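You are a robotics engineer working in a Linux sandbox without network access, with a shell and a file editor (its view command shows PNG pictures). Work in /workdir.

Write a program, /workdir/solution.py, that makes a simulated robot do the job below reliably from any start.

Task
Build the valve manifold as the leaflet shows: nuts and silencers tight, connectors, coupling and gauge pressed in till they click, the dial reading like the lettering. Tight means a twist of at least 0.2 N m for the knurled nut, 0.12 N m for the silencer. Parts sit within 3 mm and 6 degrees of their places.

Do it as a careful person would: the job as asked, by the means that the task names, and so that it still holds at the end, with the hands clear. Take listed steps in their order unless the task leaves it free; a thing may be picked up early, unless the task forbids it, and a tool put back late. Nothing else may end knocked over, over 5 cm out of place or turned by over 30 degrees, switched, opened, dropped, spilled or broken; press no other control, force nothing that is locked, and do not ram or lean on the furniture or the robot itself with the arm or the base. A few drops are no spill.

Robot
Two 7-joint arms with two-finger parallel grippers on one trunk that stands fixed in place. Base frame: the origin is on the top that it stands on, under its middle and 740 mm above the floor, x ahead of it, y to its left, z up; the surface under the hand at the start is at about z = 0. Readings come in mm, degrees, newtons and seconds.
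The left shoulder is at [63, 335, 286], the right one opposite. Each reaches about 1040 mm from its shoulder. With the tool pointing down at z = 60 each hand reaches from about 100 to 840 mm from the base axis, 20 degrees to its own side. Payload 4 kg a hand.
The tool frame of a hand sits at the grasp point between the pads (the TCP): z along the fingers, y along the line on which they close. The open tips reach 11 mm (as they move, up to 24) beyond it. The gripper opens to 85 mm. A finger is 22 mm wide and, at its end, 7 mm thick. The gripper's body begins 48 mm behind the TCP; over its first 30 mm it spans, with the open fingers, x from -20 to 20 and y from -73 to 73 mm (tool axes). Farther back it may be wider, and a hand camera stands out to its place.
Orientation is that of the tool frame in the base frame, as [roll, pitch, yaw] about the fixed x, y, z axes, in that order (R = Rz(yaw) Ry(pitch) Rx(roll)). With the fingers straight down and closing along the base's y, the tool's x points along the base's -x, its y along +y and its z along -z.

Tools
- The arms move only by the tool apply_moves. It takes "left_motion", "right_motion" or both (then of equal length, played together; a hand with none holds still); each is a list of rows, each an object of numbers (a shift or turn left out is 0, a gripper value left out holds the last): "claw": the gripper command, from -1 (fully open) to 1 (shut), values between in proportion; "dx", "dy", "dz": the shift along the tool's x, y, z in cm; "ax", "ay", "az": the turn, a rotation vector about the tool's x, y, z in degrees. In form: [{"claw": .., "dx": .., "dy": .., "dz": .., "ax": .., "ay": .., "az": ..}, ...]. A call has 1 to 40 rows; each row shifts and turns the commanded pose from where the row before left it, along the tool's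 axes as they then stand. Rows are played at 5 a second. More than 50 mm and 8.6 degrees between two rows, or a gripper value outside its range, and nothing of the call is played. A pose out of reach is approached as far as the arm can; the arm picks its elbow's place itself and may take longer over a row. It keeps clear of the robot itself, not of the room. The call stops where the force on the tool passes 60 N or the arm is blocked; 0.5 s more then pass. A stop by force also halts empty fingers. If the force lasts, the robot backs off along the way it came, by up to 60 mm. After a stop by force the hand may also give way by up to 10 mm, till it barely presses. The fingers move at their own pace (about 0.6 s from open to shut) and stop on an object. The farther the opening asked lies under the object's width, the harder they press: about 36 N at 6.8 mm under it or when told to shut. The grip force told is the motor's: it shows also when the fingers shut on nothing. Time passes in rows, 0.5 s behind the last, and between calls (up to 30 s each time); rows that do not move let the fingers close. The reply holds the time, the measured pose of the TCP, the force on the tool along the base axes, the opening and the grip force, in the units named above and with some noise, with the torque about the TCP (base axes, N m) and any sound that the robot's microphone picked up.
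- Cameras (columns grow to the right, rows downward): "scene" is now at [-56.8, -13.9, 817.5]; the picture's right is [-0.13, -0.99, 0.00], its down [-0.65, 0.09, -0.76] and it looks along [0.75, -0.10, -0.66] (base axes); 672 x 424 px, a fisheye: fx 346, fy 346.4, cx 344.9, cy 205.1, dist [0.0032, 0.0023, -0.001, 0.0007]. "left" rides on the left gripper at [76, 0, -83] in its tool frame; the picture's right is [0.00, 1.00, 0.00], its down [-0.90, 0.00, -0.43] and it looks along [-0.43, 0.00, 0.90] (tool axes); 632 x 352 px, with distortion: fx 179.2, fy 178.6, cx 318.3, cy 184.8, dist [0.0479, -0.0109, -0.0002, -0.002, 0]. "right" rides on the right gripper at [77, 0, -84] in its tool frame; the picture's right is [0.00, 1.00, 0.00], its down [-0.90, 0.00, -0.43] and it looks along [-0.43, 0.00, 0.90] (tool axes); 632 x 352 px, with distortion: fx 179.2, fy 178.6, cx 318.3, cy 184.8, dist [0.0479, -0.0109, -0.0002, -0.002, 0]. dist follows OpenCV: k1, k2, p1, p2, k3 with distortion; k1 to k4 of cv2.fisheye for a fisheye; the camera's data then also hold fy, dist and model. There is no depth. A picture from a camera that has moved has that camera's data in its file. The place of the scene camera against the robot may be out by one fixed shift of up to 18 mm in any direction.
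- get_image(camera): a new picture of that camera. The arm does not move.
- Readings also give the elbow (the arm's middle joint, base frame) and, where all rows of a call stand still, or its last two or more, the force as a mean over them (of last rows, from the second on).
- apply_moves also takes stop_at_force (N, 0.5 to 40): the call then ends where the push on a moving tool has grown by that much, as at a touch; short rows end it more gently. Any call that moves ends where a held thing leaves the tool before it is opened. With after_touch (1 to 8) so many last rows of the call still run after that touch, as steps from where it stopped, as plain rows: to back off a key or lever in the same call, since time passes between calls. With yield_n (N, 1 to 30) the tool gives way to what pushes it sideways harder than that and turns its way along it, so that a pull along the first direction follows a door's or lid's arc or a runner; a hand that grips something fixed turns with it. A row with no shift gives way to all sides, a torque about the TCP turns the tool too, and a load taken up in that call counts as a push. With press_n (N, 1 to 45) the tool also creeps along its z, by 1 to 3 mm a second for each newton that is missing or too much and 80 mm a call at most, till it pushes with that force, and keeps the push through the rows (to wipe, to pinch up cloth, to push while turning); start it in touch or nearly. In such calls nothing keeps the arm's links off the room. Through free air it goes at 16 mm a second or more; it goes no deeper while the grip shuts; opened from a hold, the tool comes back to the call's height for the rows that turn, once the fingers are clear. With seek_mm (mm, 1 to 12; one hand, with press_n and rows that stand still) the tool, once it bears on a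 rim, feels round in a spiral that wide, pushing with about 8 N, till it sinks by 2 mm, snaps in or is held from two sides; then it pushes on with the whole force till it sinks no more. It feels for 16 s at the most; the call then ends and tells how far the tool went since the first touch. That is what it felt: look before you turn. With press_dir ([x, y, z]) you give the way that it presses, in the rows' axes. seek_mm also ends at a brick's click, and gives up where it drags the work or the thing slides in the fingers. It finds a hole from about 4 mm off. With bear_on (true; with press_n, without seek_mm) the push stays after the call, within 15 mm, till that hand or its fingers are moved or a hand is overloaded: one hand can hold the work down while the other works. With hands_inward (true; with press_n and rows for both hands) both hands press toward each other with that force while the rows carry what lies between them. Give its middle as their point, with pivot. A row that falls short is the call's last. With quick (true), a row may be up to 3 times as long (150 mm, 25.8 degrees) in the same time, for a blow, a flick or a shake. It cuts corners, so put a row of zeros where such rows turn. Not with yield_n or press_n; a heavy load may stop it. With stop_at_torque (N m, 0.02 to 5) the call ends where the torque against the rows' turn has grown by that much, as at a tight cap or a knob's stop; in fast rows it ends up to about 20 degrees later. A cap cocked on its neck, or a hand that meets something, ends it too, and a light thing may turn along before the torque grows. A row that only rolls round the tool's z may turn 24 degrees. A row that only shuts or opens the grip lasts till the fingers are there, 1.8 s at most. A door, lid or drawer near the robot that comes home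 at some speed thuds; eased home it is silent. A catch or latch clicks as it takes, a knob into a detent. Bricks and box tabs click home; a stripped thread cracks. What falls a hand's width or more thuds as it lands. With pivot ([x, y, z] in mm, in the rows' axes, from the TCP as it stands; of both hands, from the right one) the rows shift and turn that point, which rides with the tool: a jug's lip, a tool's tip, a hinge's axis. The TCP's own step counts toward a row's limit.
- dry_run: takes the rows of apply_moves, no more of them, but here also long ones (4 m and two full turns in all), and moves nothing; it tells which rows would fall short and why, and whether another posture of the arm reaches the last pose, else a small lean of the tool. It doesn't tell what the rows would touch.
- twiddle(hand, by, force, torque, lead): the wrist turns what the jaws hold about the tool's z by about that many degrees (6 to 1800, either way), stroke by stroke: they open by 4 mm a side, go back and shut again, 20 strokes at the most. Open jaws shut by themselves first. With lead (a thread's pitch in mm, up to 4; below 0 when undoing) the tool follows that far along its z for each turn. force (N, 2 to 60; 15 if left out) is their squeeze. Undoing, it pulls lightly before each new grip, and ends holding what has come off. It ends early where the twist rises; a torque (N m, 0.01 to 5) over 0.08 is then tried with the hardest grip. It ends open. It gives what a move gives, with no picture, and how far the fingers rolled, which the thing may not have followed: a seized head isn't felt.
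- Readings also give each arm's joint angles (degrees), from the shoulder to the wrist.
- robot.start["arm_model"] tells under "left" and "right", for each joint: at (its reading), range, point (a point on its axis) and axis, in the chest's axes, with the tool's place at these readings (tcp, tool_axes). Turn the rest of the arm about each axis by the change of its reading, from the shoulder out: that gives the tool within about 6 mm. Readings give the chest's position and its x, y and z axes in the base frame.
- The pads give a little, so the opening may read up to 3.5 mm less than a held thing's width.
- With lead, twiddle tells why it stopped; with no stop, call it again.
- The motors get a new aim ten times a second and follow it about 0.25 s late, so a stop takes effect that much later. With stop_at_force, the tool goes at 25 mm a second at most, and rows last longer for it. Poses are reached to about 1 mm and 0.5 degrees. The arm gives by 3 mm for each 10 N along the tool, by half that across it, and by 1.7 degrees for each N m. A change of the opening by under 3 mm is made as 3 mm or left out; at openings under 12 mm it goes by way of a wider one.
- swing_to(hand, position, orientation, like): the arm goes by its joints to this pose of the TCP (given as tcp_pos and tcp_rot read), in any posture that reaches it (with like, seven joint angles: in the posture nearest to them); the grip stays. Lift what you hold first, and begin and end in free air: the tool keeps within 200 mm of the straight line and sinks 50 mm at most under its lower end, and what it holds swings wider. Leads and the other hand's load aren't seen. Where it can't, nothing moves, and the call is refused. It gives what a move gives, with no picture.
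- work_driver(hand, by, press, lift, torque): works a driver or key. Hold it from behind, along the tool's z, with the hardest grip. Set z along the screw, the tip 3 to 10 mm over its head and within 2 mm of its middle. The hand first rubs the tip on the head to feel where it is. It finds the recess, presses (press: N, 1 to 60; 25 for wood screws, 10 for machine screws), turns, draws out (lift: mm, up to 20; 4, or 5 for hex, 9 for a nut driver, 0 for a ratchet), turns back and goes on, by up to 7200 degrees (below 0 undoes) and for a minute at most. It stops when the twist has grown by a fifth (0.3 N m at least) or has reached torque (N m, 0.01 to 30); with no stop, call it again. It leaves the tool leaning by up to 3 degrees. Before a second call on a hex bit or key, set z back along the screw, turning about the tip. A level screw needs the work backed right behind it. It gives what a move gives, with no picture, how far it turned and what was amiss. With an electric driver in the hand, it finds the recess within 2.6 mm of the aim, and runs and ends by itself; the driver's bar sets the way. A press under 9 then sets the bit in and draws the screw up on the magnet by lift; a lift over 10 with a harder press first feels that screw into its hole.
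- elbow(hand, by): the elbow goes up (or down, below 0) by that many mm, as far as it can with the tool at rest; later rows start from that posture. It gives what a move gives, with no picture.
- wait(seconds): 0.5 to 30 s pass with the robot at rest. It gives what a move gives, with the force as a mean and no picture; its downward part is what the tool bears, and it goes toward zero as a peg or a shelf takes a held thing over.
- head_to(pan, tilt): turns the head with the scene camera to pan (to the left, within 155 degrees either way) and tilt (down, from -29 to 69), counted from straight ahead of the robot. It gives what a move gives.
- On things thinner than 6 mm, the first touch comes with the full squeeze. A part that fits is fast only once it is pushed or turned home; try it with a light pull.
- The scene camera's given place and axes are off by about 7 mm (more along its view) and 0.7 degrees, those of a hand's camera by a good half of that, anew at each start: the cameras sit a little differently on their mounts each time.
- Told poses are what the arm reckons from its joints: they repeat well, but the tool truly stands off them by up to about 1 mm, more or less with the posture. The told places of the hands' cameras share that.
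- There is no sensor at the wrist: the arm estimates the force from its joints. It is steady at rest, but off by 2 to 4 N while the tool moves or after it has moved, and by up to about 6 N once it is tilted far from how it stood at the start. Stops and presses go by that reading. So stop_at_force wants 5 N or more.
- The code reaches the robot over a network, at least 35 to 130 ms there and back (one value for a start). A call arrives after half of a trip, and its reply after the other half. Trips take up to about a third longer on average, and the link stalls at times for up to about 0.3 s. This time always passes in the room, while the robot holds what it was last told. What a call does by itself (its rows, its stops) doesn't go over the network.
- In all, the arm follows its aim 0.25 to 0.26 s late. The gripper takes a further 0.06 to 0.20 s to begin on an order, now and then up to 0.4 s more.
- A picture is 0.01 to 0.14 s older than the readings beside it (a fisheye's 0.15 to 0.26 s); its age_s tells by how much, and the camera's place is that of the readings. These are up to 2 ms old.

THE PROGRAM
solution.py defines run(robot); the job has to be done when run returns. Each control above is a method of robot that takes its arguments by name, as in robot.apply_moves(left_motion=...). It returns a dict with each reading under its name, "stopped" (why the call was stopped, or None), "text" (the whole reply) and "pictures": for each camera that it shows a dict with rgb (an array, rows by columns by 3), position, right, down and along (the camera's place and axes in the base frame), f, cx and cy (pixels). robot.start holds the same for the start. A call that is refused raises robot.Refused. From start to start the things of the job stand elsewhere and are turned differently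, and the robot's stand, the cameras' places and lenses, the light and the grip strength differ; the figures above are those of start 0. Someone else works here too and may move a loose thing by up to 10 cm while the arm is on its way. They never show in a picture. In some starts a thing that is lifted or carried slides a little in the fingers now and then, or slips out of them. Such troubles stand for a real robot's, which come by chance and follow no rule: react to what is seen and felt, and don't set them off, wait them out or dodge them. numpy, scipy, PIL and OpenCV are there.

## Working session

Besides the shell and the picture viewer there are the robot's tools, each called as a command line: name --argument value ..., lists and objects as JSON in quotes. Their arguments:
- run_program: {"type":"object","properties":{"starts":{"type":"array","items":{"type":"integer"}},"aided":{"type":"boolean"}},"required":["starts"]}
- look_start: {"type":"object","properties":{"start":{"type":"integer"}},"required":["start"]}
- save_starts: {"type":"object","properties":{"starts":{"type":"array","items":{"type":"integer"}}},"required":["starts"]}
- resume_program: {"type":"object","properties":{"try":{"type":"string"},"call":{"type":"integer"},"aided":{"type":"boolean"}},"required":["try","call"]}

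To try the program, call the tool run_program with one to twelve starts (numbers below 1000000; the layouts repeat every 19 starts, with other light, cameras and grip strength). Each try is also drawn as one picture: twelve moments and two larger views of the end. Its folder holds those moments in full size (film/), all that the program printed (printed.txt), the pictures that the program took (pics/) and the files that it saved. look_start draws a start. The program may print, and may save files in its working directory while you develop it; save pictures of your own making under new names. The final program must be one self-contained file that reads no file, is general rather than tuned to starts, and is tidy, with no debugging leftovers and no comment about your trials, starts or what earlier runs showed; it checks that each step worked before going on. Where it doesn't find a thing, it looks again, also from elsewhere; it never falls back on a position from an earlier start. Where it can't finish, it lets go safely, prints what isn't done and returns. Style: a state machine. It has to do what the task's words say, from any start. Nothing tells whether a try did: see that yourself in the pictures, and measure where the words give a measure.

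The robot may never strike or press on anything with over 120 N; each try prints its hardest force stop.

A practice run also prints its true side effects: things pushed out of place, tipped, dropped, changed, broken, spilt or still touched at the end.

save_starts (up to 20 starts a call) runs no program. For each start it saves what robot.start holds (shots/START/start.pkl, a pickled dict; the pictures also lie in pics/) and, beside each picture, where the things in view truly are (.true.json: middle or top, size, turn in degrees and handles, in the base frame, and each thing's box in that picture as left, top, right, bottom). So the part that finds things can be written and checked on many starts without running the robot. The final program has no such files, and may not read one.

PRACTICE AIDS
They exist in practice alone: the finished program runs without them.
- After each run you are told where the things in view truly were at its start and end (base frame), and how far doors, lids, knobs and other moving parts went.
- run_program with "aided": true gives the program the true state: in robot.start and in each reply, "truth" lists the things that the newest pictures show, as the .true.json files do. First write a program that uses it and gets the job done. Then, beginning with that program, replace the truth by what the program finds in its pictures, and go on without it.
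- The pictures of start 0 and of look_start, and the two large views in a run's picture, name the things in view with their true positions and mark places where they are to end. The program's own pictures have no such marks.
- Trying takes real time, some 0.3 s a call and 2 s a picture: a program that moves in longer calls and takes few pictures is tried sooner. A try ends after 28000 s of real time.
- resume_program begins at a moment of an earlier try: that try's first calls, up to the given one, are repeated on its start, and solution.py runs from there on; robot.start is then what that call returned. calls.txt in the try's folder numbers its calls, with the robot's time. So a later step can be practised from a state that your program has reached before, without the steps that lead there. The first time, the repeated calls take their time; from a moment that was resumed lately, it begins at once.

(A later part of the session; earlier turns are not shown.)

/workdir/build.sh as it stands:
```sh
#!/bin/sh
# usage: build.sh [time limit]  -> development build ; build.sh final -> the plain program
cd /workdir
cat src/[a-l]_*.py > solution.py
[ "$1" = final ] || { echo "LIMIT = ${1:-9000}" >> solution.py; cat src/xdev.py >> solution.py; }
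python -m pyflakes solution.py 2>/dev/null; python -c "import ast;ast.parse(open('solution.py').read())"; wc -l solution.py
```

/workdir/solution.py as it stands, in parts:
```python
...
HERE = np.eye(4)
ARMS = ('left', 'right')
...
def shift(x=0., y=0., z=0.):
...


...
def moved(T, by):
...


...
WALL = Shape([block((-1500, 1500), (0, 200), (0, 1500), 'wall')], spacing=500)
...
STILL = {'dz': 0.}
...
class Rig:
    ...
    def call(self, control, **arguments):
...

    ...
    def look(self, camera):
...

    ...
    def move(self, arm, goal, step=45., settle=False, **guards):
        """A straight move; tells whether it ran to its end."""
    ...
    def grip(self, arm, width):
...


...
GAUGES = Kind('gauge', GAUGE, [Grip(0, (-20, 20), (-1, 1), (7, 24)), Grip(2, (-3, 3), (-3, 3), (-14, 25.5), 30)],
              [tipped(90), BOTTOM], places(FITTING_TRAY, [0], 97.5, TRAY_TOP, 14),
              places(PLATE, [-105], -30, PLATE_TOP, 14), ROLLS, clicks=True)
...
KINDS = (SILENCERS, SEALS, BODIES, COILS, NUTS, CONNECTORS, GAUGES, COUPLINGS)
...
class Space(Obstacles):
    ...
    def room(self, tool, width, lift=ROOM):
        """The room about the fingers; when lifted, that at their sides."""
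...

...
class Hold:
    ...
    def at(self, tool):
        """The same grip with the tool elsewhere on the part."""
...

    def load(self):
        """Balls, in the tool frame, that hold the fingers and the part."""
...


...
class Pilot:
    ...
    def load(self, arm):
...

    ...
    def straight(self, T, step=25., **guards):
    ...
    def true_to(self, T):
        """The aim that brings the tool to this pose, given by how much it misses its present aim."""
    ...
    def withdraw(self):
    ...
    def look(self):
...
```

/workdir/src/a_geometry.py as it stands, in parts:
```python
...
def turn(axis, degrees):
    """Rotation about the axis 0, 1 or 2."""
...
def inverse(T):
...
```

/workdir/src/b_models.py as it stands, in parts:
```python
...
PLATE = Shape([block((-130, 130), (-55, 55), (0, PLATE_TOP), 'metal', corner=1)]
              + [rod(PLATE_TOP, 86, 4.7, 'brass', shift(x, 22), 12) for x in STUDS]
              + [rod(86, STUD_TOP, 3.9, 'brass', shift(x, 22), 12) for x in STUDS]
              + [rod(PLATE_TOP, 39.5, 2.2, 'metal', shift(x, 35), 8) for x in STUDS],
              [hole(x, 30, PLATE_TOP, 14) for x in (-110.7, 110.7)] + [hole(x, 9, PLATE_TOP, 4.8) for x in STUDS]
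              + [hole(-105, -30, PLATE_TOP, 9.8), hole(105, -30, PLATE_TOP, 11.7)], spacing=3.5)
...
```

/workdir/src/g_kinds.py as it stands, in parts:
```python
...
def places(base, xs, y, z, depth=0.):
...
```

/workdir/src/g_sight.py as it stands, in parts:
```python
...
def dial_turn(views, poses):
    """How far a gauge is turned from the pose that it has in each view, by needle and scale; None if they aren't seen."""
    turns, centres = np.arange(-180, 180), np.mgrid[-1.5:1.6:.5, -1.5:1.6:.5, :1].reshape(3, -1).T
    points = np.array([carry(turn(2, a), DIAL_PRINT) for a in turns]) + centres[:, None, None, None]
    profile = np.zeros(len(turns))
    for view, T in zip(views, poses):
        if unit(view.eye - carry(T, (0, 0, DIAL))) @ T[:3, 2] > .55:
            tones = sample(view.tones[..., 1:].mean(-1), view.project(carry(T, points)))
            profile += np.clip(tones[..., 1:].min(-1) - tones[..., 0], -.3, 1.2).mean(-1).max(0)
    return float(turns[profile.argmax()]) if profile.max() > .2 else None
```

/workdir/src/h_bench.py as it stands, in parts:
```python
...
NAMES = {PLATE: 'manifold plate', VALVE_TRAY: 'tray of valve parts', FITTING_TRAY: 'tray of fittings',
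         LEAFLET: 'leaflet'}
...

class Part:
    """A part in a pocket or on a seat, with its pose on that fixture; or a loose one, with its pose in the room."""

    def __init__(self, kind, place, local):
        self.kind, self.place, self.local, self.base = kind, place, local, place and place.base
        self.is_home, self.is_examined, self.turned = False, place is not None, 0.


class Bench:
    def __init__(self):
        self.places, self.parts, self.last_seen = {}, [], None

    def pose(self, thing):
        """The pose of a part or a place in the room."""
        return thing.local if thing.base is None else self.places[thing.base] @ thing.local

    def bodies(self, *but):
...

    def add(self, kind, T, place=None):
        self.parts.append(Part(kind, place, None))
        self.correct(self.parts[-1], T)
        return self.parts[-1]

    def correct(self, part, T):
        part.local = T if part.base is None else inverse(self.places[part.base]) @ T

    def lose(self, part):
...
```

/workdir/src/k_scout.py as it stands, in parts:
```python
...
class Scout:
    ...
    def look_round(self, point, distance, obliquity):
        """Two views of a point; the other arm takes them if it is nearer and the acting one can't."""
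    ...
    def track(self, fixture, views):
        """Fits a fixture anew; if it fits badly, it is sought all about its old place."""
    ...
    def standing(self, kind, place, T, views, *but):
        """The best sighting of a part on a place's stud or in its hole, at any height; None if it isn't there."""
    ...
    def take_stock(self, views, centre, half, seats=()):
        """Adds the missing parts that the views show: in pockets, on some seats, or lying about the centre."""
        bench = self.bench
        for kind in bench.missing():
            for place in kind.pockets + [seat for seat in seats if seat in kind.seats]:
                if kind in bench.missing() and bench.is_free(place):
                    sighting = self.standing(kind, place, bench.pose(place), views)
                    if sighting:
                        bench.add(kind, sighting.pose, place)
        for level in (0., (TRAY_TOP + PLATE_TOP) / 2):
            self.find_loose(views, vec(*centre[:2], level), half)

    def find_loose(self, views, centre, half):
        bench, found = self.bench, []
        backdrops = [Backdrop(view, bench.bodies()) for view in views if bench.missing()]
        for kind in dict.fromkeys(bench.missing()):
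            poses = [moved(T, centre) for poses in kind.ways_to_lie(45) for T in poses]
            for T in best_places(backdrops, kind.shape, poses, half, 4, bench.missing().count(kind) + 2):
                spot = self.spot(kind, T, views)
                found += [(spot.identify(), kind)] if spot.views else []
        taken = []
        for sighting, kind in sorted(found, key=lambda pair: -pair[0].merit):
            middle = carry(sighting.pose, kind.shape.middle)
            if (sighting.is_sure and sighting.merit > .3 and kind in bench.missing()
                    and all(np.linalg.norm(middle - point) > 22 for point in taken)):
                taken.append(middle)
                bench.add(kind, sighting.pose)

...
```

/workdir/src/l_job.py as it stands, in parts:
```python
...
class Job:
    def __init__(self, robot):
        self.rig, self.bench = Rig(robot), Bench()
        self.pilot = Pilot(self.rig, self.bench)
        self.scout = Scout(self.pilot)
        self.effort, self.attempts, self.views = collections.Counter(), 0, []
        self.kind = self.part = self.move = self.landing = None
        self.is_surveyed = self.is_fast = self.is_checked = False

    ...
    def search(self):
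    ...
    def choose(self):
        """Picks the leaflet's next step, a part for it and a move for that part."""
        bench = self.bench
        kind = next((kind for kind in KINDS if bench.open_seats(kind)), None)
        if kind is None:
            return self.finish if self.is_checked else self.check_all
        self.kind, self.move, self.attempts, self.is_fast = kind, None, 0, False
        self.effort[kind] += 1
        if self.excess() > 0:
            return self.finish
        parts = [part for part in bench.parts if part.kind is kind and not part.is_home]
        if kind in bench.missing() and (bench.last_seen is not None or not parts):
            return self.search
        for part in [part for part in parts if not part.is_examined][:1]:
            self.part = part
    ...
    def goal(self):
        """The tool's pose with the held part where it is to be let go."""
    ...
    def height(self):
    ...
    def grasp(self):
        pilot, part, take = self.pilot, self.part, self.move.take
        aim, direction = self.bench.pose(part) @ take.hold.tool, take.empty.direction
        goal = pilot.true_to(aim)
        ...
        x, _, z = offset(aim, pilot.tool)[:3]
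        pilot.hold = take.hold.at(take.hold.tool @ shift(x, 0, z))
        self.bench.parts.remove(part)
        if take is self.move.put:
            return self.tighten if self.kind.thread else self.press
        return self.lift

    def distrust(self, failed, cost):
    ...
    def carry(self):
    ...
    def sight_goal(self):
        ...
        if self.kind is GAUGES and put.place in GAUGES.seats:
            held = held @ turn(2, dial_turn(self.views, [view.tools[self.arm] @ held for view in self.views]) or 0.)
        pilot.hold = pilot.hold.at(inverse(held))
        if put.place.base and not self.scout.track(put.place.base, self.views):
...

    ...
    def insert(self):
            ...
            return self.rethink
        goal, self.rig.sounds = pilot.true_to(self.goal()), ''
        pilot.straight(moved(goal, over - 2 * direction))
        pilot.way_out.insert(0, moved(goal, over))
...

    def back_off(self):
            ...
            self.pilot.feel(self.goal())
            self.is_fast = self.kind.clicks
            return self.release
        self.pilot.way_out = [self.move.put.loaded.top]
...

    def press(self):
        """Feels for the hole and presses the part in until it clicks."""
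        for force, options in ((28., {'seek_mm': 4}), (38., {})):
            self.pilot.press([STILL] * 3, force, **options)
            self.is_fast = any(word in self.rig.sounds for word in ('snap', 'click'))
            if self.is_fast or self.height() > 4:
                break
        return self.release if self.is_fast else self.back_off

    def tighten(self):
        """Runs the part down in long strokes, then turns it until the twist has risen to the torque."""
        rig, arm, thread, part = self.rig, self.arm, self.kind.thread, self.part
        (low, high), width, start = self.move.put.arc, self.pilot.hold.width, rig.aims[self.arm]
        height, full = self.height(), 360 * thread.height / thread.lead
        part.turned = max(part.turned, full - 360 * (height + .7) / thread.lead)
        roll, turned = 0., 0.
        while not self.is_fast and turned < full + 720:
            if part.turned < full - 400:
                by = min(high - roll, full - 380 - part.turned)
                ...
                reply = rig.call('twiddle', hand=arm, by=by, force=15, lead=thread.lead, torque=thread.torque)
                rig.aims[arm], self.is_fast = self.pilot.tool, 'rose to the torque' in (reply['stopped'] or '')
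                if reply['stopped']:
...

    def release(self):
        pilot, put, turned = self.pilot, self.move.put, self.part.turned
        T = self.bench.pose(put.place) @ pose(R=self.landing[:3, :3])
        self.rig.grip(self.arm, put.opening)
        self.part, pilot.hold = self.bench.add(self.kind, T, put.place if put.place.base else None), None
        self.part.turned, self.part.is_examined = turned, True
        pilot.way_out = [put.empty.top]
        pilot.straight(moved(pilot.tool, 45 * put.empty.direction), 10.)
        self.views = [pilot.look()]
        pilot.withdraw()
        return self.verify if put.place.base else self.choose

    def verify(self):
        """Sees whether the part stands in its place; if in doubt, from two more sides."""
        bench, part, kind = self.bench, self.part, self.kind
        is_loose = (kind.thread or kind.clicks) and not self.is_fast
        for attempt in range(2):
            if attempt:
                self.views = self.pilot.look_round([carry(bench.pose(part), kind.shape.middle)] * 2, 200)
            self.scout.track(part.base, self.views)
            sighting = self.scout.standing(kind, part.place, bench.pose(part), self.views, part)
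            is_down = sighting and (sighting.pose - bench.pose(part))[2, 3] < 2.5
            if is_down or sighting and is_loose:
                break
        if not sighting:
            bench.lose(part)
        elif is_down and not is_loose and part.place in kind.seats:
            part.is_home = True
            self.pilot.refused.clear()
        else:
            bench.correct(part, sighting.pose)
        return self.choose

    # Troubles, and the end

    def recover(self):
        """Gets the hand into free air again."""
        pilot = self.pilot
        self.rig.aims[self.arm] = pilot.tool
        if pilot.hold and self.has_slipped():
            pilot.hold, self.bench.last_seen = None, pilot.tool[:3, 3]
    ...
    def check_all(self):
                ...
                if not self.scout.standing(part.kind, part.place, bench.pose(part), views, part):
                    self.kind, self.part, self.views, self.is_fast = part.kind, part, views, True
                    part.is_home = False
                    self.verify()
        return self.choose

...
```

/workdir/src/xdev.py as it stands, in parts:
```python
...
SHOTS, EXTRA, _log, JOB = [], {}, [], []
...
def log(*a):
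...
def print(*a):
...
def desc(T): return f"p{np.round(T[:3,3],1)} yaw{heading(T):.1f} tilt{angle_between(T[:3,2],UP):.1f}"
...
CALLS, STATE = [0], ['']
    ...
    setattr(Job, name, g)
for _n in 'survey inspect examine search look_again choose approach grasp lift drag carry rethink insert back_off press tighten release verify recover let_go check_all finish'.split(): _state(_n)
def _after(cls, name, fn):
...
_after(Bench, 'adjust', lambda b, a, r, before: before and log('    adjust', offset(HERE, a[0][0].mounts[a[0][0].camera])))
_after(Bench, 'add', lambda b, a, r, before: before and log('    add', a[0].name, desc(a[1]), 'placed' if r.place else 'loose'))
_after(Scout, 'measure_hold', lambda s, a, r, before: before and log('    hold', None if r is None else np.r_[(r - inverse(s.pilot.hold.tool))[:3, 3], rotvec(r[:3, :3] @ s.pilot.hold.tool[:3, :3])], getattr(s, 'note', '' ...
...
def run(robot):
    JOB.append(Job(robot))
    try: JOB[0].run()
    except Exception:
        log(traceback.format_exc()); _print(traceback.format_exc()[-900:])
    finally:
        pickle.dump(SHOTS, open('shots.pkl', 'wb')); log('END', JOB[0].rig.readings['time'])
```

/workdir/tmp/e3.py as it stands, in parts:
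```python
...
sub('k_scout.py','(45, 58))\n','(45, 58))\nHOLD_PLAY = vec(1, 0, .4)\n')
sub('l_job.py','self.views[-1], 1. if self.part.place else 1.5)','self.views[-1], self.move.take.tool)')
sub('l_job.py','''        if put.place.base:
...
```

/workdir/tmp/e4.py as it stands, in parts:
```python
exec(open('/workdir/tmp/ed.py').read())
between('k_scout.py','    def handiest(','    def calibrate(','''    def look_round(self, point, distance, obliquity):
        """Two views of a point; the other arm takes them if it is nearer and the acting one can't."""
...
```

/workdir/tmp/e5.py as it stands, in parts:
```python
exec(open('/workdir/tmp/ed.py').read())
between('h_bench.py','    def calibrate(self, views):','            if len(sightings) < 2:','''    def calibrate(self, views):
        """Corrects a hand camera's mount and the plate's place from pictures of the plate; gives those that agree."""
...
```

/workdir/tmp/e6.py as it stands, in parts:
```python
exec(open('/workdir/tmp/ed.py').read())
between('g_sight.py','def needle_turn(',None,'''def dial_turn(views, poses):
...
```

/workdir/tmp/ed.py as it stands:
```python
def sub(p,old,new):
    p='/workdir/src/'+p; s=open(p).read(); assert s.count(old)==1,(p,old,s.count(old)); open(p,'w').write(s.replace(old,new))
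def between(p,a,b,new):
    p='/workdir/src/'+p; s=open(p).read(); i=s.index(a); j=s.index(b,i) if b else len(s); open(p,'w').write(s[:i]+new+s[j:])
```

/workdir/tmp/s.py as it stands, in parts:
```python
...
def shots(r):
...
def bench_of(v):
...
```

```bash
cd /workdir && sed -i 's/if profile.max() > .2 else None/if profile.max() > .4 else None/' src/g_sight.py && sed -n 1040,1052p runs/019_start3/calls.txt | cut -c1-250; cat > tmp/d4.py <<'E'
exec(open('/workdir/tmp/s.py').read())
V=shots('019_start3')
for i in (166,167,168,169,170):
    v=V[i]; b=bench_of(v); T=v.tools['right']; print(i,desc(T),v.raw['right_tcp_rot'],v.raw['right_wrist_torque'],desc(b.places[PLATE]), v.raw['hold'] and desc(T@inverse(v.raw['hold'][0])))
print([t for t in V[170].raw['truth'] if 'manif' in t['name']],[t for t in V[169].raw['truth'] if 'manif' in t['name']])
E
python tmp/d4.py
```

```text
1040 2043.6 s apply_moves
1041 2043.6 s get_image
1042 2046.2 s apply_moves
1043 2046.9 s apply_moves
1044 2047.0 s get_image
1045 2048.0 s apply_moves
1046 2049.9 s apply_moves
1047 2057.7 s apply_moves
1048 2059.2 s apply_moves
1049 2060.7 s apply_moves
1050 2061.4 s apply_moves
1051 2061.6 s get_image
1052 2062.6 s apply_moves
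166 p[ 419.2 -497.6  143.2] yaw-31.40 tilt175.70 [179.9, -4.3, -31.4] [-0.1, -0.04, 0.05] p[ 258.27 -193.49   -0.1 ] yaw-47.50 tilt0.04 None
167 p[ 419.8 -498.   107.6] yaw-31.90 tilt175.60 [179.9, -4.4, -31.9] [-0.19, -0.19, -0.12] p[ 258.27 -193.49   -0.1 ] yaw-47.50 tilt0.04 None
168 p[ 164.9 -134.3  176.3] yaw-77.20 tilt176.10 [180.0, -3.9, -77.2] [0.04, -0.26, -0.06] p[ 258.27 -193.49   -0.1 ] yaw-47.50 tilt0.04 p[ 165.31 -136.09  136.29] yaw-47.20 tilt0.10
169 p[ 166.2 -134.2   88.8] yaw-77.20 tilt176.39 [179.7, -3.6, -77.2] [-0.28, 0.05, 0.0] p[ 259.13 -193.31   -0.1 ] yaw-47.34 tilt0.04 p[ 166.11 -135.84   48.54] yaw-47.17 tilt0.30
170 p[ 162.3 -136.6  113.1] yaw-76.30 tilt176.22 [-177.7, -3.0, -76.3] [0.1, -0.12, -0.04] p[ 258.99 -193.26   -0.09] yaw-47.32 tilt0.04 None
[{'name': 'valve manifold', 'centre': [259.0, -194.0, 49.0], 'size': [260.0, 110.0, 97.0], 'yaw': -47.0, 'tilt': 0, 'foot_top_z': [0.0, 97.0]}] [{'name': 'valve manifold', 'centre': [259.0, -194.0, 49.0], 'size': [260.0, 110.0, 97.0], 'yaw': -47.0, 'tilt': 0, 'foot_top_z': [0.0, 97.0]}]
```

```bash
cd /workdir && cat > tmp/e7.py <<'E'
exec(open('/workdir/tmp/ed.py').read())
between('h_bench.py','class Part:','class Bench:','''class Part:
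    """A part in a pocket or on a seat, with its pose on that fixture; or a loose one, with its pose in the room."""

    def __init__(self, kind, place=None, local=None):
        self.kind, self.place, self.local = kind, place, local
        self.is_examined, self.is_fast, self.is_home = place is not None, False, False
        self.turned, self.skew, self.seatings = 0., 0., 0

    @property
    def base(self):
        return self.place and self.place.base


''')
between('h_bench.py','    def add(self','    def correct(','''    def add(self, part, T, place=None):
        part.place = place
        self.parts.append(part)
        self.correct(part, T)

''')
sub('k_scout.py','bench.add(kind, sighting.pose, place)','bench.add(Part(kind, place), sighting.pose, place)')
sub('k_scout.py','bench.add(kind, sighting.pose)','bench.add(Part(kind), sighting.pose)')
sub('l_job.py','self.is_surveyed = self.is_fast = self.is_checked','self.is_surveyed = self.is_checked')
sub('l_job.py','self.kind, self.move, self.attempts, self.is_fast = kind, None, 0, False','self.kind, self.move, self.attempts = kind, None, 0')
sub('l_job.py','''        if take is self.move.put:
            return self.tighten if self.kind.thread else self.press
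        return self.lift
''','''        if take is not self.move.put:
            return self.lift
        return self.twist if part.skew else self.tighten if self.kind.thread else self.press
''')
sub('l_job.py','            self.is_fast = self.kind.clicks\n','            self.part.is_fast = self.kind.clicks\n')
between('l_job.py','    def press(self):','    def tighten(self)','''    def press(self):
        """Feels for the hole and presses the part in until it clicks."""
        part, self.rig.sounds = self.part, self.rig.sounds * (self.move.take is not self.move.put)
        for force, options in ((28., {'seek_mm': 4}), (38., {})):
            self.pilot.press([STILL] * 3, force, **options)
            part.is_fast = any(word in self.rig.sounds for word in ('snap', 'click'))
            if part.is_fast or self.height() > 4:
                break
        return self.release if part.is_fast else self.back_off

    def twist(self):
        """Turns the seated gauge, with a light grip, so that its dial reads right."""
        skew = self.part.skew
        self.rig.call('twiddle', hand=self.arm, by=math.copysign(max(abs(skew), 6.), skew), force=10, torque=.3)
        self.rig.aims[self.arm] = self.pilot.tool
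        return self.release

''')
sub('l_job.py','''        roll, turned = 0., 0.
        while not self.is_fast and''','''        roll, turned, part.is_fast = 0., 0., False
        while not part.is_fast and''')
sub('l_job.py',"rig.aims[arm], self.is_fast = self","rig.aims[arm], part.is_fast = self")
between('l_job.py','    def release(self):','    # Troubles','''    def release(self):
        pilot, part, put = self.pilot, self.part, self.move.put
        self.rig.grip(self.arm, put.opening)
        self.bench.add(part, self.bench.pose(put.place) @ pose(R=self.landing[:3, :3]), put.place.base and put.place)
        pilot.hold, pilot.way_out = None, [put.empty.top]
        pilot.straight(moved(pilot.tool, 45 * put.empty.direction), 10.)
        self.views = [pilot.look()]
        pilot.withdraw()
        part.seatings += put.place in self.kind.seats
        return self.verify if part.place else self.choose

    def verify(self):
        """Sees whether the part stands right in its place; if in doubt, from two more sides."""
        bench, part, kind = self.bench, self.part, self.kind
        is_done = part.place in kind.seats and (part.is_fast or not (kind.thread or kind.clicks))
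        for attempt in range(2):
            if attempt:
                self.views = self.pilot.look_round([carry(bench.pose(part), kind.shape.middle)] * 2, 200)
            self.scout.track(part.base, self.views)
            sighting = self.scout.standing(kind, part.place, bench.pose(part), self.views, part)
            is_right = sighting and (not is_done or (sighting.pose - bench.pose(part))[2, 3] < 2.5)
            if sighting and is_done and kind is GAUGES:
                upright = pose(sighting.pose[:3, 3], bench.pose(part.place)[:3, :3])
                skew = dial_turn(self.views, [upright] * len(self.views))
                part.skew = skew if skew is not None and abs(skew) > 3.5 else 0.
                is_right = is_right and skew is not None and not part.skew
            if is_right:
                break
        if not sighting:
            bench.lose(part)
        elif is_done and (is_right or part.seatings > 2):
            if not is_right:
                print(f'In doubt: a {kind.name} does not look right after {part.seatings} attempts')
            part.is_home = True
            self.pilot.refused.clear()
        else:
            bench.correct(part, sighting.pose)
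        return self.choose

''')
sub('l_job.py','''                    self.kind, self.part, self.views, self.is_fast = part.kind, part, views, True
                    part.is_home = False
''','''                    self.kind, self.part, self.views, part.is_home = part.kind, part, views, False
''')
sub('xdev.py',"log('    add', a[0].name, desc(a[1]), 'placed' if r.place else 'loose')","log('    add', a[0].kind.name, desc(a[1]), 'placed' if a[0].place else 'loose')")
sub('xdev.py','back_off press tighten','back_off press twist tighten')
sub('xdev.py','''    JOB.append(Job(robot))
''','''    JOB.append(Job(robot))
    if 'RESUME' in globals():
        d = pickle.loads(RESUME); j = JOB[0]; inv = {v: k for k, v in NAMES.items()}; inv['wall'] = WALL
        j.bench.places = {inv[k]: T for k, T in d['bench']['places'].items()}
        for k, pl, local, home in d['bench']['parts']:
            p = Part(KINDS[k], pl and (KINDS[k].seats if pl[0] == 'seat' else KINDS[k].pockets)[pl[1]], local); p.is_home = p.is_fast = home; p.is_examined = True; j.bench.parts.append(p)
        j.rig.mounts.update(d['mounts']); j.pilot.arm = d['cam']; j.scout.calibrated = {a for a in ARMS if not np.allclose(d['mounts'][a], HERE)}
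        j.pilot.margin, j.is_surveyed = 18., True; j.survey = j.choose
        if 'HACK' in globals(): HACK(j)
''')
E
python tmp/e7.py; cat > tmp/resume.py <<'E'
# usage: resume.py RUN SECONDS  -> appends the state at the last 'choose' before that time to solution.py
import sys,re,pickle,glob
d=glob.glob(f'/workdir/runs/{sys.argv[1]}*')[0]; L=open(d+'/log.txt').read().split('\n')
k=max(i for i,l in enumerate(L) if (m:=re.match(r'\[(\d+)s c(\d+)\] choose',l)) and int(m[1])<=float(sys.argv[2]))
n=int(next(re.search(r'look #(\d+)',l) for l in L[k:] if 'look #' in l)[1]); S=pickle.load(open(d+'/shots.pkl','rb'))
s=dict(bench=S[n]['bench'],mounts=S[n]['mounts'],cam=L[k].split()[-1])
open('/workdir/solution.py','a').write(f'RESUME = {pickle.dumps(s)!r}\n'); print(d,L[k])
E
./build.sh 3600 && python tmp/resume.py 019_start3 2019 && cat >> solution.py <<'E'
def HACK(j):
    global dial_turn
    real = dial_turn
    def dial_turn(v, p):
        r = real(v, p)
        return r if STATE[0] in ('verify', 'check_all') or r is None else r - 10
E
grep -n "add(" src/[a-l]*.py
```

```text
2690 solution.py
/workdir/runs/019_start3 [2018s c1025] choose gauge right
src/g_plan.py:170:                free.add((a, b))
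src/h_bench.py:43:    def add(self, part, T, place=None):
src/k_scout.py:59:                self.calibrated.add(pilot.arm)
src/k_scout.py:109:                        bench.add(Part(kind, place), sighting.pose, place)
src/k_scout.py:127:                bench.add(Part(kind), sighting.pose)
src/l_job.py:353:        self.bench.add(part, self.bench.pose(put.place) @ pose(R=self.landing[:3, :3]), put.place.base and put.place)
```

```bash
cd /workdir && cat > tmp/e8.py <<'E'
exec(open('/workdir/tmp/ed.py').read())
sub('l_job.py','''        part, self.rig.sounds = self.part, self.rig.sounds * (self.move.take is not self.move.put)
''','''        part = self.part
''')
sub('l_job.py',"        goal, self.rig.sounds = pilot.true_to(self.goal()), ''\n","        goal = pilot.true_to(self.goal())\n")
sub('l_job.py',"        pilot.hold = take.hold.at(take.hold.tool @ shift(x, 0, z))\n","        pilot.hold, self.rig.sounds = take.hold.at(take.hold.tool @ shift(x, 0, z)), ''\n")
E
python tmp/e8.py; ./build.sh 3600 && python tmp/resume.py 019_start3 2019 && cat >> solution.py <<'E'
def HACK(j):
    global dial_turn
    real = dial_turn
    def dial_turn(v, p):
        r = real(v, p)
        return r if STATE[0] in ('verify', 'check_all') or r is None else r - 10
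E
```

```text
2690 solution.py
/workdir/runs/019_start3 [2018s c1025] choose gauge right
```

resume_program --try "019_start3" --call 1025 --aided true

```text
start 3: the program ran to its end; ended at 2321 s after 146 calls; force stops 0; side effects: none; picture: runs/020_start3/film.png
truly, at the start (base frame, mm): valve manifold middle [259.0, -194.0, 49.0], turned -48.0 degrees; seal plate middle [216.0, 178.0, 31.0], turned -80.0 degrees; valve body middle [289.0, 192.0, 37.0], turned -80.0 degrees; solenoid coil middle [386.0, 210.0, 38.0], turned -80.0 degrees; seal plate middle [227.0, 118.0, 31.0], turned -80.0 degrees; valve body middle [300.0, 132.0, 37.0], turned -80.0 degrees; solenoid coil middle [397.0, 150.0, 38.0], turned -80.0 degrees; seal plate middle [238.0, 58.0, 31.0], turned -80.0 degrees; valve body middle [311.0, 72.0, 37.0], turned -80.0 degrees; solenoid coil middle [408.0, 90.0, 38.0], turned -80.0 degrees; knurled nut middle [222.0, -439.0, 29.0], turned 180.0 degrees; coil connector middle [462.0, -401.0, 12.0], turned 159.0 degrees; knurled nut middle [222.0, -500.0, 29.0], turned 180.0 degrees; coil connector middle [288.0, -500.0, 31.0], turned -90.0 degrees; knurled nut middle [222.0, -561.0, 29.0], turned 180.0 degrees; coil connector middle [288.0, -561.0, 31.0], turned -90.0 degrees
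truly, at the end (base frame, mm): valve manifold middle [259.0, -194.0, 49.0], turned -47.0 degrees; seal plate middle [236.0, -136.0, 30.0], turned 132.0 degrees; valve body middle [232.0, -140.0, 46.0], turned -48.0 degrees; solenoid coil middle [225.0, -146.0, 70.0], turned -49.0 degrees; seal plate middle [275.0, -178.0, 30.0], turned -47.0 degrees; valve body middle [272.0, -182.0, 46.0], turned -46.0 degrees; solenoid coil middle [265.0, -189.0, 70.0], turned -48.0 degrees; seal plate middle [314.0, -221.0, 30.0], turned -47.0 degrees; valve body middle [311.0, -225.0, 46.0], turned -46.0 degrees; solenoid coil middle [304.0, -231.0, 70.0], turned -47.0 degrees; knurled nut middle [236.0, -136.0, 92.0], turned -59.0 degrees; coil connector middle [204.0, -164.0, 76.0], turned -49.0 degrees; knurled nut middle [275.0, -179.0, 92.0], turned -115.0 degrees; coil connector middle [244.0, -208.0, 76.0], turned -48.0 degrees; knurled nut middle [315.0, -222.0, 92.0], turned 175.0 degrees; coil connector middle [283.0, -250.0, 76.0], turned -47.0 degrees
t2202 In doubt: a gauge does not look right after 3 attempts
```

```bash
cd /workdir; W=400 tmp/lg.sh 020_start3 0 2230; grep twiddle runs/020_start3/log.txt | cut -c1-300
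```

```text
[2018s choose| PLAN right c101 w40 seat | lean4^ sl0 op14 at[421. -499. 23.] | lean4^ sl0 op7 at[165. -136. 28.] cpu1
[2018s approach|#0| part c2.0 m0.75 [0 -0.1 0 0. 0 0.1]| needle 0.0
[2024s choose| PLAN right c99 w40 seat | lean4^ sl0 op14 at[421. -499. 23.] | lean4^ sl0 op7 at[165. -136. 28.] cpu1
[2024s approach|#1| part c1.9 m0.74 [-0.2 0 0. 0. 0 0.2]| needle 10.0|#2| part c2.0 m0.83 [0. 0. 0 0. 0 0.2]| needle 10.0
[2030s grasp| feel short0.1 miss[0.3 -0.2] | grip 39.6
[2040s carry|#3| hold [0.1 0.7 0. 0.1 1.1 0 ] 1.46/0.90 | needle 10.0
[2048s insert|#4| hold [0.1 -0.1 0. -0.3 0.2 0 ] 1.21/0.89 | needle 10.0| refit plate m0.77 d[0. 0. 0]| c25 z69.6 w39.6 stop:force | feel short3.8 miss[-0.8 0.1] h1.5
[2056s press| c26 {'press_n': 28.0, 'seek_mm': 4} z69.5 w39.6 | pressed h1.4 off[0. 0.1]| c27 {'press_n': 38.0} z68.0 w39.6 heard:snap | pressed h-0.1 off[-0.4 0.1]
[2075s release| add gauge p[165.7 -136.4 28. ] yaw-47.3 tilt0.0 placed|#5
[2080s verify| refit plate m0.69 d[0 0.1 -0.1]| seek plate m0.64 d[0 0. 0]| refit plate m0.69 d[0 0 0.]| standing gauge c0.5 m0.91 [-0.1 -0.1 0.1 0. -0.4 0. ]| needle 12.0|#6|#7| standing gauge c0.3 m0.92 [0.1 0.1 0.9 0.1 -0.3 0. ]| needle 12.0| -> standing
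[2096s choose| PLAN right c13 w40 seat | lean15^ sl0 op14 at[166. -137. 28.] | lean15^ sl0 op14 at[166. -137. 28.] cpu1
[2096s approach|#8| part c0.0 m0.95 [0.1 0.1 0 0 0 0.1]|#9| part c0.1 m0.95 [-0.1 -0.1 0 0 0 0.2]
[2114s grasp| feel short-0.3 miss[0.4 -0.3] | grip 39.6
[2119s twist| c51 twiddle  z56.1 w58.5 stop:the twist at the wrist rose to the torque asked for 
[2130s release| add gauge p[165.8 -136.3 28.1] yaw-47.4 tilt0.0 placed|#10
[2134s verify| refit plate m0.79 d[0 -0.1 0 ]| standing gauge c0.1 m0.94 [0.1 -0.1 0.1 -0.1 -0.5 0.1]| needle 11.0|#11|#12| standing gauge c0.4 m0.92 [0. 0. 0.5 0.1 -0.2 0 ]| needle 11.0| -> standing
[2149s choose| PLAN right c13 w40 seat | lean15^ sl0 op14 at[166. -137. 28.] | lean15^ sl0 op14 at[166. -137. 28.] cpu1
[2149s approach|#13| part c0.0 m0.94 [0. 0.1 0 0. 0 -0.1]|#14| part c0.1 m0.95 [-0.1 -0.1 0. 0 0 0 ]
[2166s grasp| feel short-0.2 miss[0.3 -0.5] | grip 39.6
[2172s twist| c74 twiddle  z56.0 w58.5 stop:the twist at the wrist rose to the torque asked for 
[2183s release| add gauge p[165.7 -136.5 28.1] yaw-47.4 tilt0.0 placed|#15
[2187s verify| standing gauge c0.2 m0.94 [0. -0.1 0.1 -0.1 -0.6 0.1]| needle 10.0|#16|#17| standing gauge c0.4 m0.93 [0.1 0.1 0.8 0.2 -0.2 0. ]| needle 11.0|!! In doubt: a gauge does not look right after 3 attempts| -> HOME
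[2202s choose| PLAN right c17 w19 seat | lean0v sl0 op14 at[357. -560. 22.] | lean0^ sl0 op14 at[307. -291. 28.] cpu4
[2202s approach|#18| part c1.7 m0.92 [-0.3 -0.1 0 0. 0. 0 ]|#19| part c1.9 m0.95 [0.2 -0.1 0. 0. 0. -0.1]
[2218s grasp| feel short0.0 miss[0.1 -0.1] | grip 19.2
[2228s carry|#20| hold [0.2 -0.1 0.1 -0.5 0.2 0. ] 0.95/0.85 
    c51 twiddle {'by': 12.0, 'force': 10, 'torque': 0.3} z56.1 F[-0.3, -0.1, -0.7] w58.5 stop:the twist at the wrist rose to the torque asked for heard:None 
    c74 twiddle {'by': 11.0, 'force': 10, 'torque': 0.3} z56.0 F[-0.6, -1.2, -2.2] w58.5 stop:the twist at the wrist rose to the torque asked for heard:None 
```

```bash
cd /workdir && cat > tmp/e9.py <<'E'
exec(open('/workdir/tmp/ed.py').read())
sub('h_bench.py','self.turned, self.skew, self.seatings = 0., 0., 0','self.turned, self.seatings = 0., 0')
sub('l_job.py','''        if take is not self.move.put:
            return self.lift
        return self.twist if part.skew else self.tighten if self.kind.thread else self.press
''','''        if take is self.move.put:
            return self.tighten if self.kind.thread else self.press
        return self.lift
''')
between('l_job.py','    def press(self):','    def tighten(self)','''    def press(self):
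        """Feels for the hole if need be, and presses the part in until it clicks."""
        if self.height() > 3.5:
            self.pilot.press([STILL] * 3, 26., seek_mm=4)
        for force in (30., 40.):
            if not self.has_clicked() and self.height() < 4:
                self.pilot.press([STILL] * 5, force)
        self.part.is_fast = self.has_clicked()
        return self.release if self.part.is_fast else self.back_off

    def has_clicked(self):
        return any(word in self.rig.sounds for word in ('snap', 'click'))

''')
sub('l_job.py','26., seek_mm','28., seek_mm')
between('l_job.py',"            if sighting and is_done and kind is GAUGES:","            if is_right:","")
sub('l_job.py','''            part.is_home = True
''','''            if kind is GAUGES:
                self.read_dial(sighting.pose)
            part.is_home = True
''')
sub('l_job.py','''    # Troubles''','''    def read_dial(self, T):
        """A gauge that has clicked in can't be turned any more; a crooked dial can only be reported."""
        upright = pose(T[:3, 3], self.bench.pose(self.part.place)[:3, :3])
        skew = dial_turn(self.views, [upright] * len(self.views))
        if skew is not None and abs(skew) > 6:
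            print(f'Not done: the dial is turned by {skew:.0f} degrees')

    # Troubles''')
sub('l_job.py','''            held = held @ turn(2, dial_turn(self.views, [view.tools[self.arm] @ held for view in self.views]) or 0.)
''','''            skew = dial_turn(self.views, [view.tools[self.arm] @ held for view in self.views])
            if skew is None:
                return False
            held = held @ turn(2, skew)
''')
sub('xdev.py','press twist tighten','press tighten')
E
python tmp/e9.py; ./build.sh 3400
```

```text
2693 solution.py
```

run_program --starts '[76,78,82,84]'

```text
start 76: the program ran to its end; ended at 2197 s after 1187 calls; force stops 0; side effects: none; picture: runs/021_start76/film.png
truly, at the start (base frame, mm): valve manifold middle [320.0, -192.0, 49.0], turned 3.0 degrees; seal plate middle [227.0, 262.0, 31.0], turned -88.0 degrees; valve body middle [302.0, 264.0, 37.0], turned -88.0 degrees; solenoid coil middle [400.0, 267.0, 38.0], turned -88.0 degrees; seal plate middle [229.0, 201.0, 31.0], turned -88.0 degrees; valve body middle [304.0, 203.0, 37.0], turned -88.0 degrees; solenoid coil middle [402.0, 206.0, 38.0], turned -88.0 degrees; seal plate middle [231.0, 140.0, 31.0], turned -88.0 degrees; valve body middle [306.0, 142.0, 37.0], turned -88.0 degrees; solenoid coil middle [404.0, 145.0, 38.0], turned -88.0 degrees; knurled nut middle [222.0, -339.0, 29.0], turned 180.0 degrees; coil connector middle [374.0, -508.0, 12.0], turned 4.0 degrees; knurled nut middle [222.0, -400.0, 29.0], turned 180.0 degrees; coil connector middle [175.0, -392.0, 12.0], turned -92.0 degrees; knurled nut middle [222.0, -461.0, 29.0], turned 180.0 degrees; coil connector middle [288.0, -461.0, 31.0], turned -90.0 degrees
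truly, at the end (base frame, mm): valve manifold middle [320.0, -191.0, 49.0], turned 3.0 degrees; valve body middle [261.0, -177.0, 46.0], turned 3.0 degrees; solenoid coil middle [261.0, -187.0, 70.0], turned 2.0 degrees; valve body middle [377.0, -171.0, 46.0], turned 3.0 degrees; solenoid coil middle [378.0, -180.0, 70.0], turned 3.0 degrees; valve body middle [319.0, -174.0, 46.0], turned 3.0 degrees; solenoid coil middle [320.0, -184.0, 70.0], turned 3.0 degrees; knurled nut middle [377.0, -166.0, 92.0], turned 39.0 degrees; coil connector middle [321.0, -213.0, 85.0], turned -177.0 degrees; knurled nut middle [319.0, -169.0, 92.0], turned 3.0 degrees; coil connector middle [262.0, -215.0, 76.0], turned 2.0 degrees; knurled nut middle [261.0, -172.0, 92.0], turned 159.0 degrees; coil connector middle [379.0, -208.0, 76.0], turned 3.0 degrees; silencer middle [207.0, -167.0, 42.0], turned -66.0 degrees; silencer middle [429.0, -155.0, 42.0], turned -52.0 degrees; air coupling middle [237.0, -553.0, 10.0], turned 22.0 degrees
t2197 Not done: 1 x gauge
t2197 Not done: 1 x coupling

start 78: the program ran to its end; ended at 2358 s after 1152 calls; force stops 0; side effects: none; picture: runs/021_start78/film.png
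truly, at the start (base frame, mm): valve manifold middle [318.0, 75.0, 49.0], turned -24.0 degrees; seal plate middle [221.0, 394.0, 31.0], turned -81.0 degrees; valve body middle [295.0, 405.0, 37.0], turned -81.0 degrees; solenoid coil middle [392.0, 420.0, 38.0], turned -81.0 degrees; seal plate middle [230.0, 333.0, 31.0], turned -81.0 degrees; valve body middle [304.0, 345.0, 37.0], turned -81.0 degrees; solenoid coil middle [401.0, 360.0, 38.0], turned -81.0 degrees; seal plate middle [239.0, 273.0, 31.0], turned -81.0 degrees; valve body middle [314.0, 284.0, 37.0], turned -81.0 degrees; solenoid coil middle [410.0, 299.0, 38.0], turned -81.0 degrees; knurled nut middle [222.0, -239.0, 29.0], turned 180.0 degrees; coil connector middle [321.0, -185.0, 12.0], turned 16.0 degrees; knurled nut middle [222.0, -300.0, 29.0], turned 180.0 degrees; coil connector middle [288.0, -300.0, 31.0], turned -90.0 degrees; knurled nut middle [222.0, -361.0, 29.0], turned 180.0 degrees; coil connector middle [288.0, -361.0, 31.0], turned -90.0 degrees
truly, at the end (base frame, mm): valve manifold middle [317.0, 76.0, 49.0], turned -24.0 degrees; seal plate middle [326.0, 97.0, 30.0], turned -25.0 degrees; valve body middle [324.0, 92.0, 46.0], turned -24.0 degrees; solenoid coil middle [267.0, 107.0, 70.0], turned -24.0 degrees; seal plate middle [273.0, 121.0, 30.0], turned -25.0 degrees; valve body middle [377.0, 68.0, 46.0], turned -24.0 degrees; solenoid coil middle [320.0, 83.0, 70.0], turned -25.0 degrees; seal plate middle [379.0, 73.0, 30.0], turned -24.0 degrees; valve body middle [271.0, 116.0, 46.0], turned -25.0 degrees; solenoid coil middle [373.0, 59.0, 70.0], turned -24.0 degrees; knurled nut middle [273.0, 120.0, 92.0], turned -101.0 degrees; coil connector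 middle [256.0, 81.0, 76.0], turned -24.0 degrees; knurled nut middle [379.0, 73.0, 92.0], turned 86.0 degrees; coil connector middle [362.0, 34.0, 76.0], turned -24.0 degrees; knurled nut middle [326.0, 97.0, 92.0], turned -163.0 degrees; coil connector middle [309.0, 58.0, 76.0], turned -25.0 degrees
t166 Setback in approach: it found no way there; nothing moved
t489 Setback in carry: stopped (left hand): the held thing left the tool; the commanded pose is now the measured one
t1891 Setback in insert: stopped in row 7 (right hand): the held thing left the tool; the commanded pose is now the measured one

start 82: the program ran to its end; ended at 2043 s after 935 calls; force stops 0; side effects: none; picture: runs/021_start82/film.png
truly, at the start (base frame, mm): valve manifold middle [480.0, 303.0, 49.0], turned 93.0 degrees; seal plate middle [619.0, 602.0, 31.0], turned -129.0 degrees; valve body middle [678.0, 555.0, 37.0], turned -129.0 degrees; solenoid coil middle [754.0, 494.0, 38.0], turned -129.0 degrees; seal plate middle [581.0, 554.0, 31.0], turned -129.0 degrees; valve body middle [640.0, 508.0, 37.0], turned -129.0 degrees; solenoid coil middle [716.0, 447.0, 38.0], turned -129.0 degrees; seal plate middle [543.0, 507.0, 31.0], turned -129.0 degrees; valve body middle [602.0, 460.0, 37.0], turned -129.0 degrees; solenoid coil middle [678.0, 399.0, 38.0], turned -129.0 degrees; knurled nut middle [200.0, 169.0, 29.0], turned 135.0 degrees; coil connector middle [247.0, 122.0, 31.0], turned -135.0 degrees; knurled nut middle [157.0, 126.0, 29.0], turned 135.0 degrees; coil connector middle [385.0, 47.0, 12.0], turned 164.0 degrees; knurled nut middle [114.0, 83.0, 29.0], turned 135.0 degrees; coil connector middle [128.0, -25.0, 19.0], turned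 108.0 degrees
truly, at the end (base frame, mm): valve manifold middle [479.0, 303.0, 49.0], turned 93.0 degrees; valve body middle [465.0, 244.0, 46.0], turned 93.0 degrees; solenoid coil middle [469.0, 360.0, 70.0], turned 93.0 degrees; valve body middle [459.0, 360.0, 46.0], turned 93.0 degrees; solenoid coil middle [472.0, 303.0, 70.0], turned 93.0 degrees; valve body middle [463.0, 302.0, 46.0], turned 93.0 degrees; solenoid coil middle [475.0, 245.0, 70.0], turned 93.0 degrees; knurled nut middle [460.0, 244.0, 92.0], turned 152.0 degrees; coil connector middle [503.0, 247.0, 77.0], turned 93.0 degrees; knurled nut middle [457.0, 302.0, 92.0], turned -157.0 degrees; coil connector middle [500.0, 304.0, 76.0], turned 93.0 degrees; knurled nut middle [454.0, 360.0, 92.0], turned 163.0 degrees; coil connector middle [497.0, 362.0, 76.0], turned 93.0 degrees; silencer middle [455.0, 190.0, 42.0], turned -116.0 degrees; silencer middle [443.0, 412.0, 42.0], turned -159.0 degrees; air coupling middle [380.0, -54.0, 10.0], turned -54.0 degrees
t1828 Setback in approach: there is no free way
t1833 Setback in approach: there is no free way
t2043 Not done: 1 x gauge
t2043 Not done: 1 x coupling

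start 84: the program ran to its end; ended at 1992 s after 994 calls; force stops 0; side effects: none; picture: runs/021_start84/film.png
truly, at the start (base frame, mm): valve manifold middle [409.0, 258.0, 49.0], turned -136.0 degrees; seal plate middle [575.0, 544.0, 31.0], turned -127.0 degrees; valve body middle [635.0, 500.0, 37.0], turned -127.0 degrees; solenoid coil middle [713.0, 441.0, 38.0], turned -127.0 degrees; seal plate middle [538.0, 496.0, 31.0], turned -127.0 degrees; valve body middle [598.0, 451.0, 37.0], turned -127.0 degrees; solenoid coil middle [677.0, 392.0, 38.0], turned -127.0 degrees; seal plate middle [502.0, 447.0, 31.0], turned -127.0 degrees; valve body middle [562.0, 402.0, 37.0], turned -127.0 degrees; solenoid coil middle [640.0, 343.0, 38.0], turned -127.0 degrees; knurled nut middle [200.0, 169.0, 29.0], turned 135.0 degrees; coil connector middle [247.0, 122.0, 31.0], turned -135.0 degrees; knurled nut middle [157.0, 126.0, 29.0], turned 135.0 degrees; coil connector middle [108.0, 145.0, 12.0], turned 43.0 degrees; knurled nut middle [114.0, 83.0, 29.0], turned 135.0 degrees; coil connector middle [161.0, 36.0, 31.0], turned -135.0 degrees
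truly, at the end (base frame, mm): valve manifold middle [410.0, 257.0, 49.0], turned -136.0 degrees; valve body middle [463.0, 284.0, 46.0], turned -136.0 degrees; solenoid coil middle [373.0, 211.0, 70.0], turned -137.0 degrees; seal plate middle [383.0, 201.0, 30.0], turned -136.0 degrees; valve body middle [421.0, 245.0, 46.0], turned -137.0 degrees; solenoid coil middle [457.0, 291.0, 70.0], turned -137.0 degrees; seal plate middle [425.0, 241.0, 30.0], turned -137.0 degrees; valve body middle [379.0, 205.0, 46.0], turned -136.0 degrees; solenoid coil middle [415.0, 252.0, 70.0], turned -137.0 degrees; knurled nut middle [383.0, 201.0, 92.0], turned 83.0 degrees; coil connector middle [396.0, 273.0, 76.0], turned -137.0 degrees; knurled nut middle [467.0, 281.0, 92.0], turned -108.0 degrees; coil connector middle [438.0, 312.0, 76.0], turned -137.0 degrees; knurled nut middle [425.0, 241.0, 92.0], turned 128.0 degrees; coil connector middle [354.0, 232.0, 76.0], turned -137.0 degrees; silencer middle [511.0, 312.0, 42.0], turned 114.0 degrees
t1574 Setback in approach: there is no free way
t1578 Setback in approach: there is no free way
t1584 Setback in approach: there is no free way
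t1591 Setback in approach: there is no free way
t1599 Setback in approach: there is no free way
t1607 Setback in approach: there is no free way
t1612 Setback in approach: there is no free way
t1618 Setback in approach: there is no free way
t1624 Setback in approach: there is no free way
t1630 Setback in approach: there is no free way
t1639 Setback in approach: there is no free way
t1657 Setback in approach: there is no free way
t1662 Setback in approach: there is no free way
t1667 Setback in approach: there is no free way
t1673 Setback in approach: there is no free way
t1678 Setback in approach: there is no free way
t1705 Setback in carry: there is no free way
```

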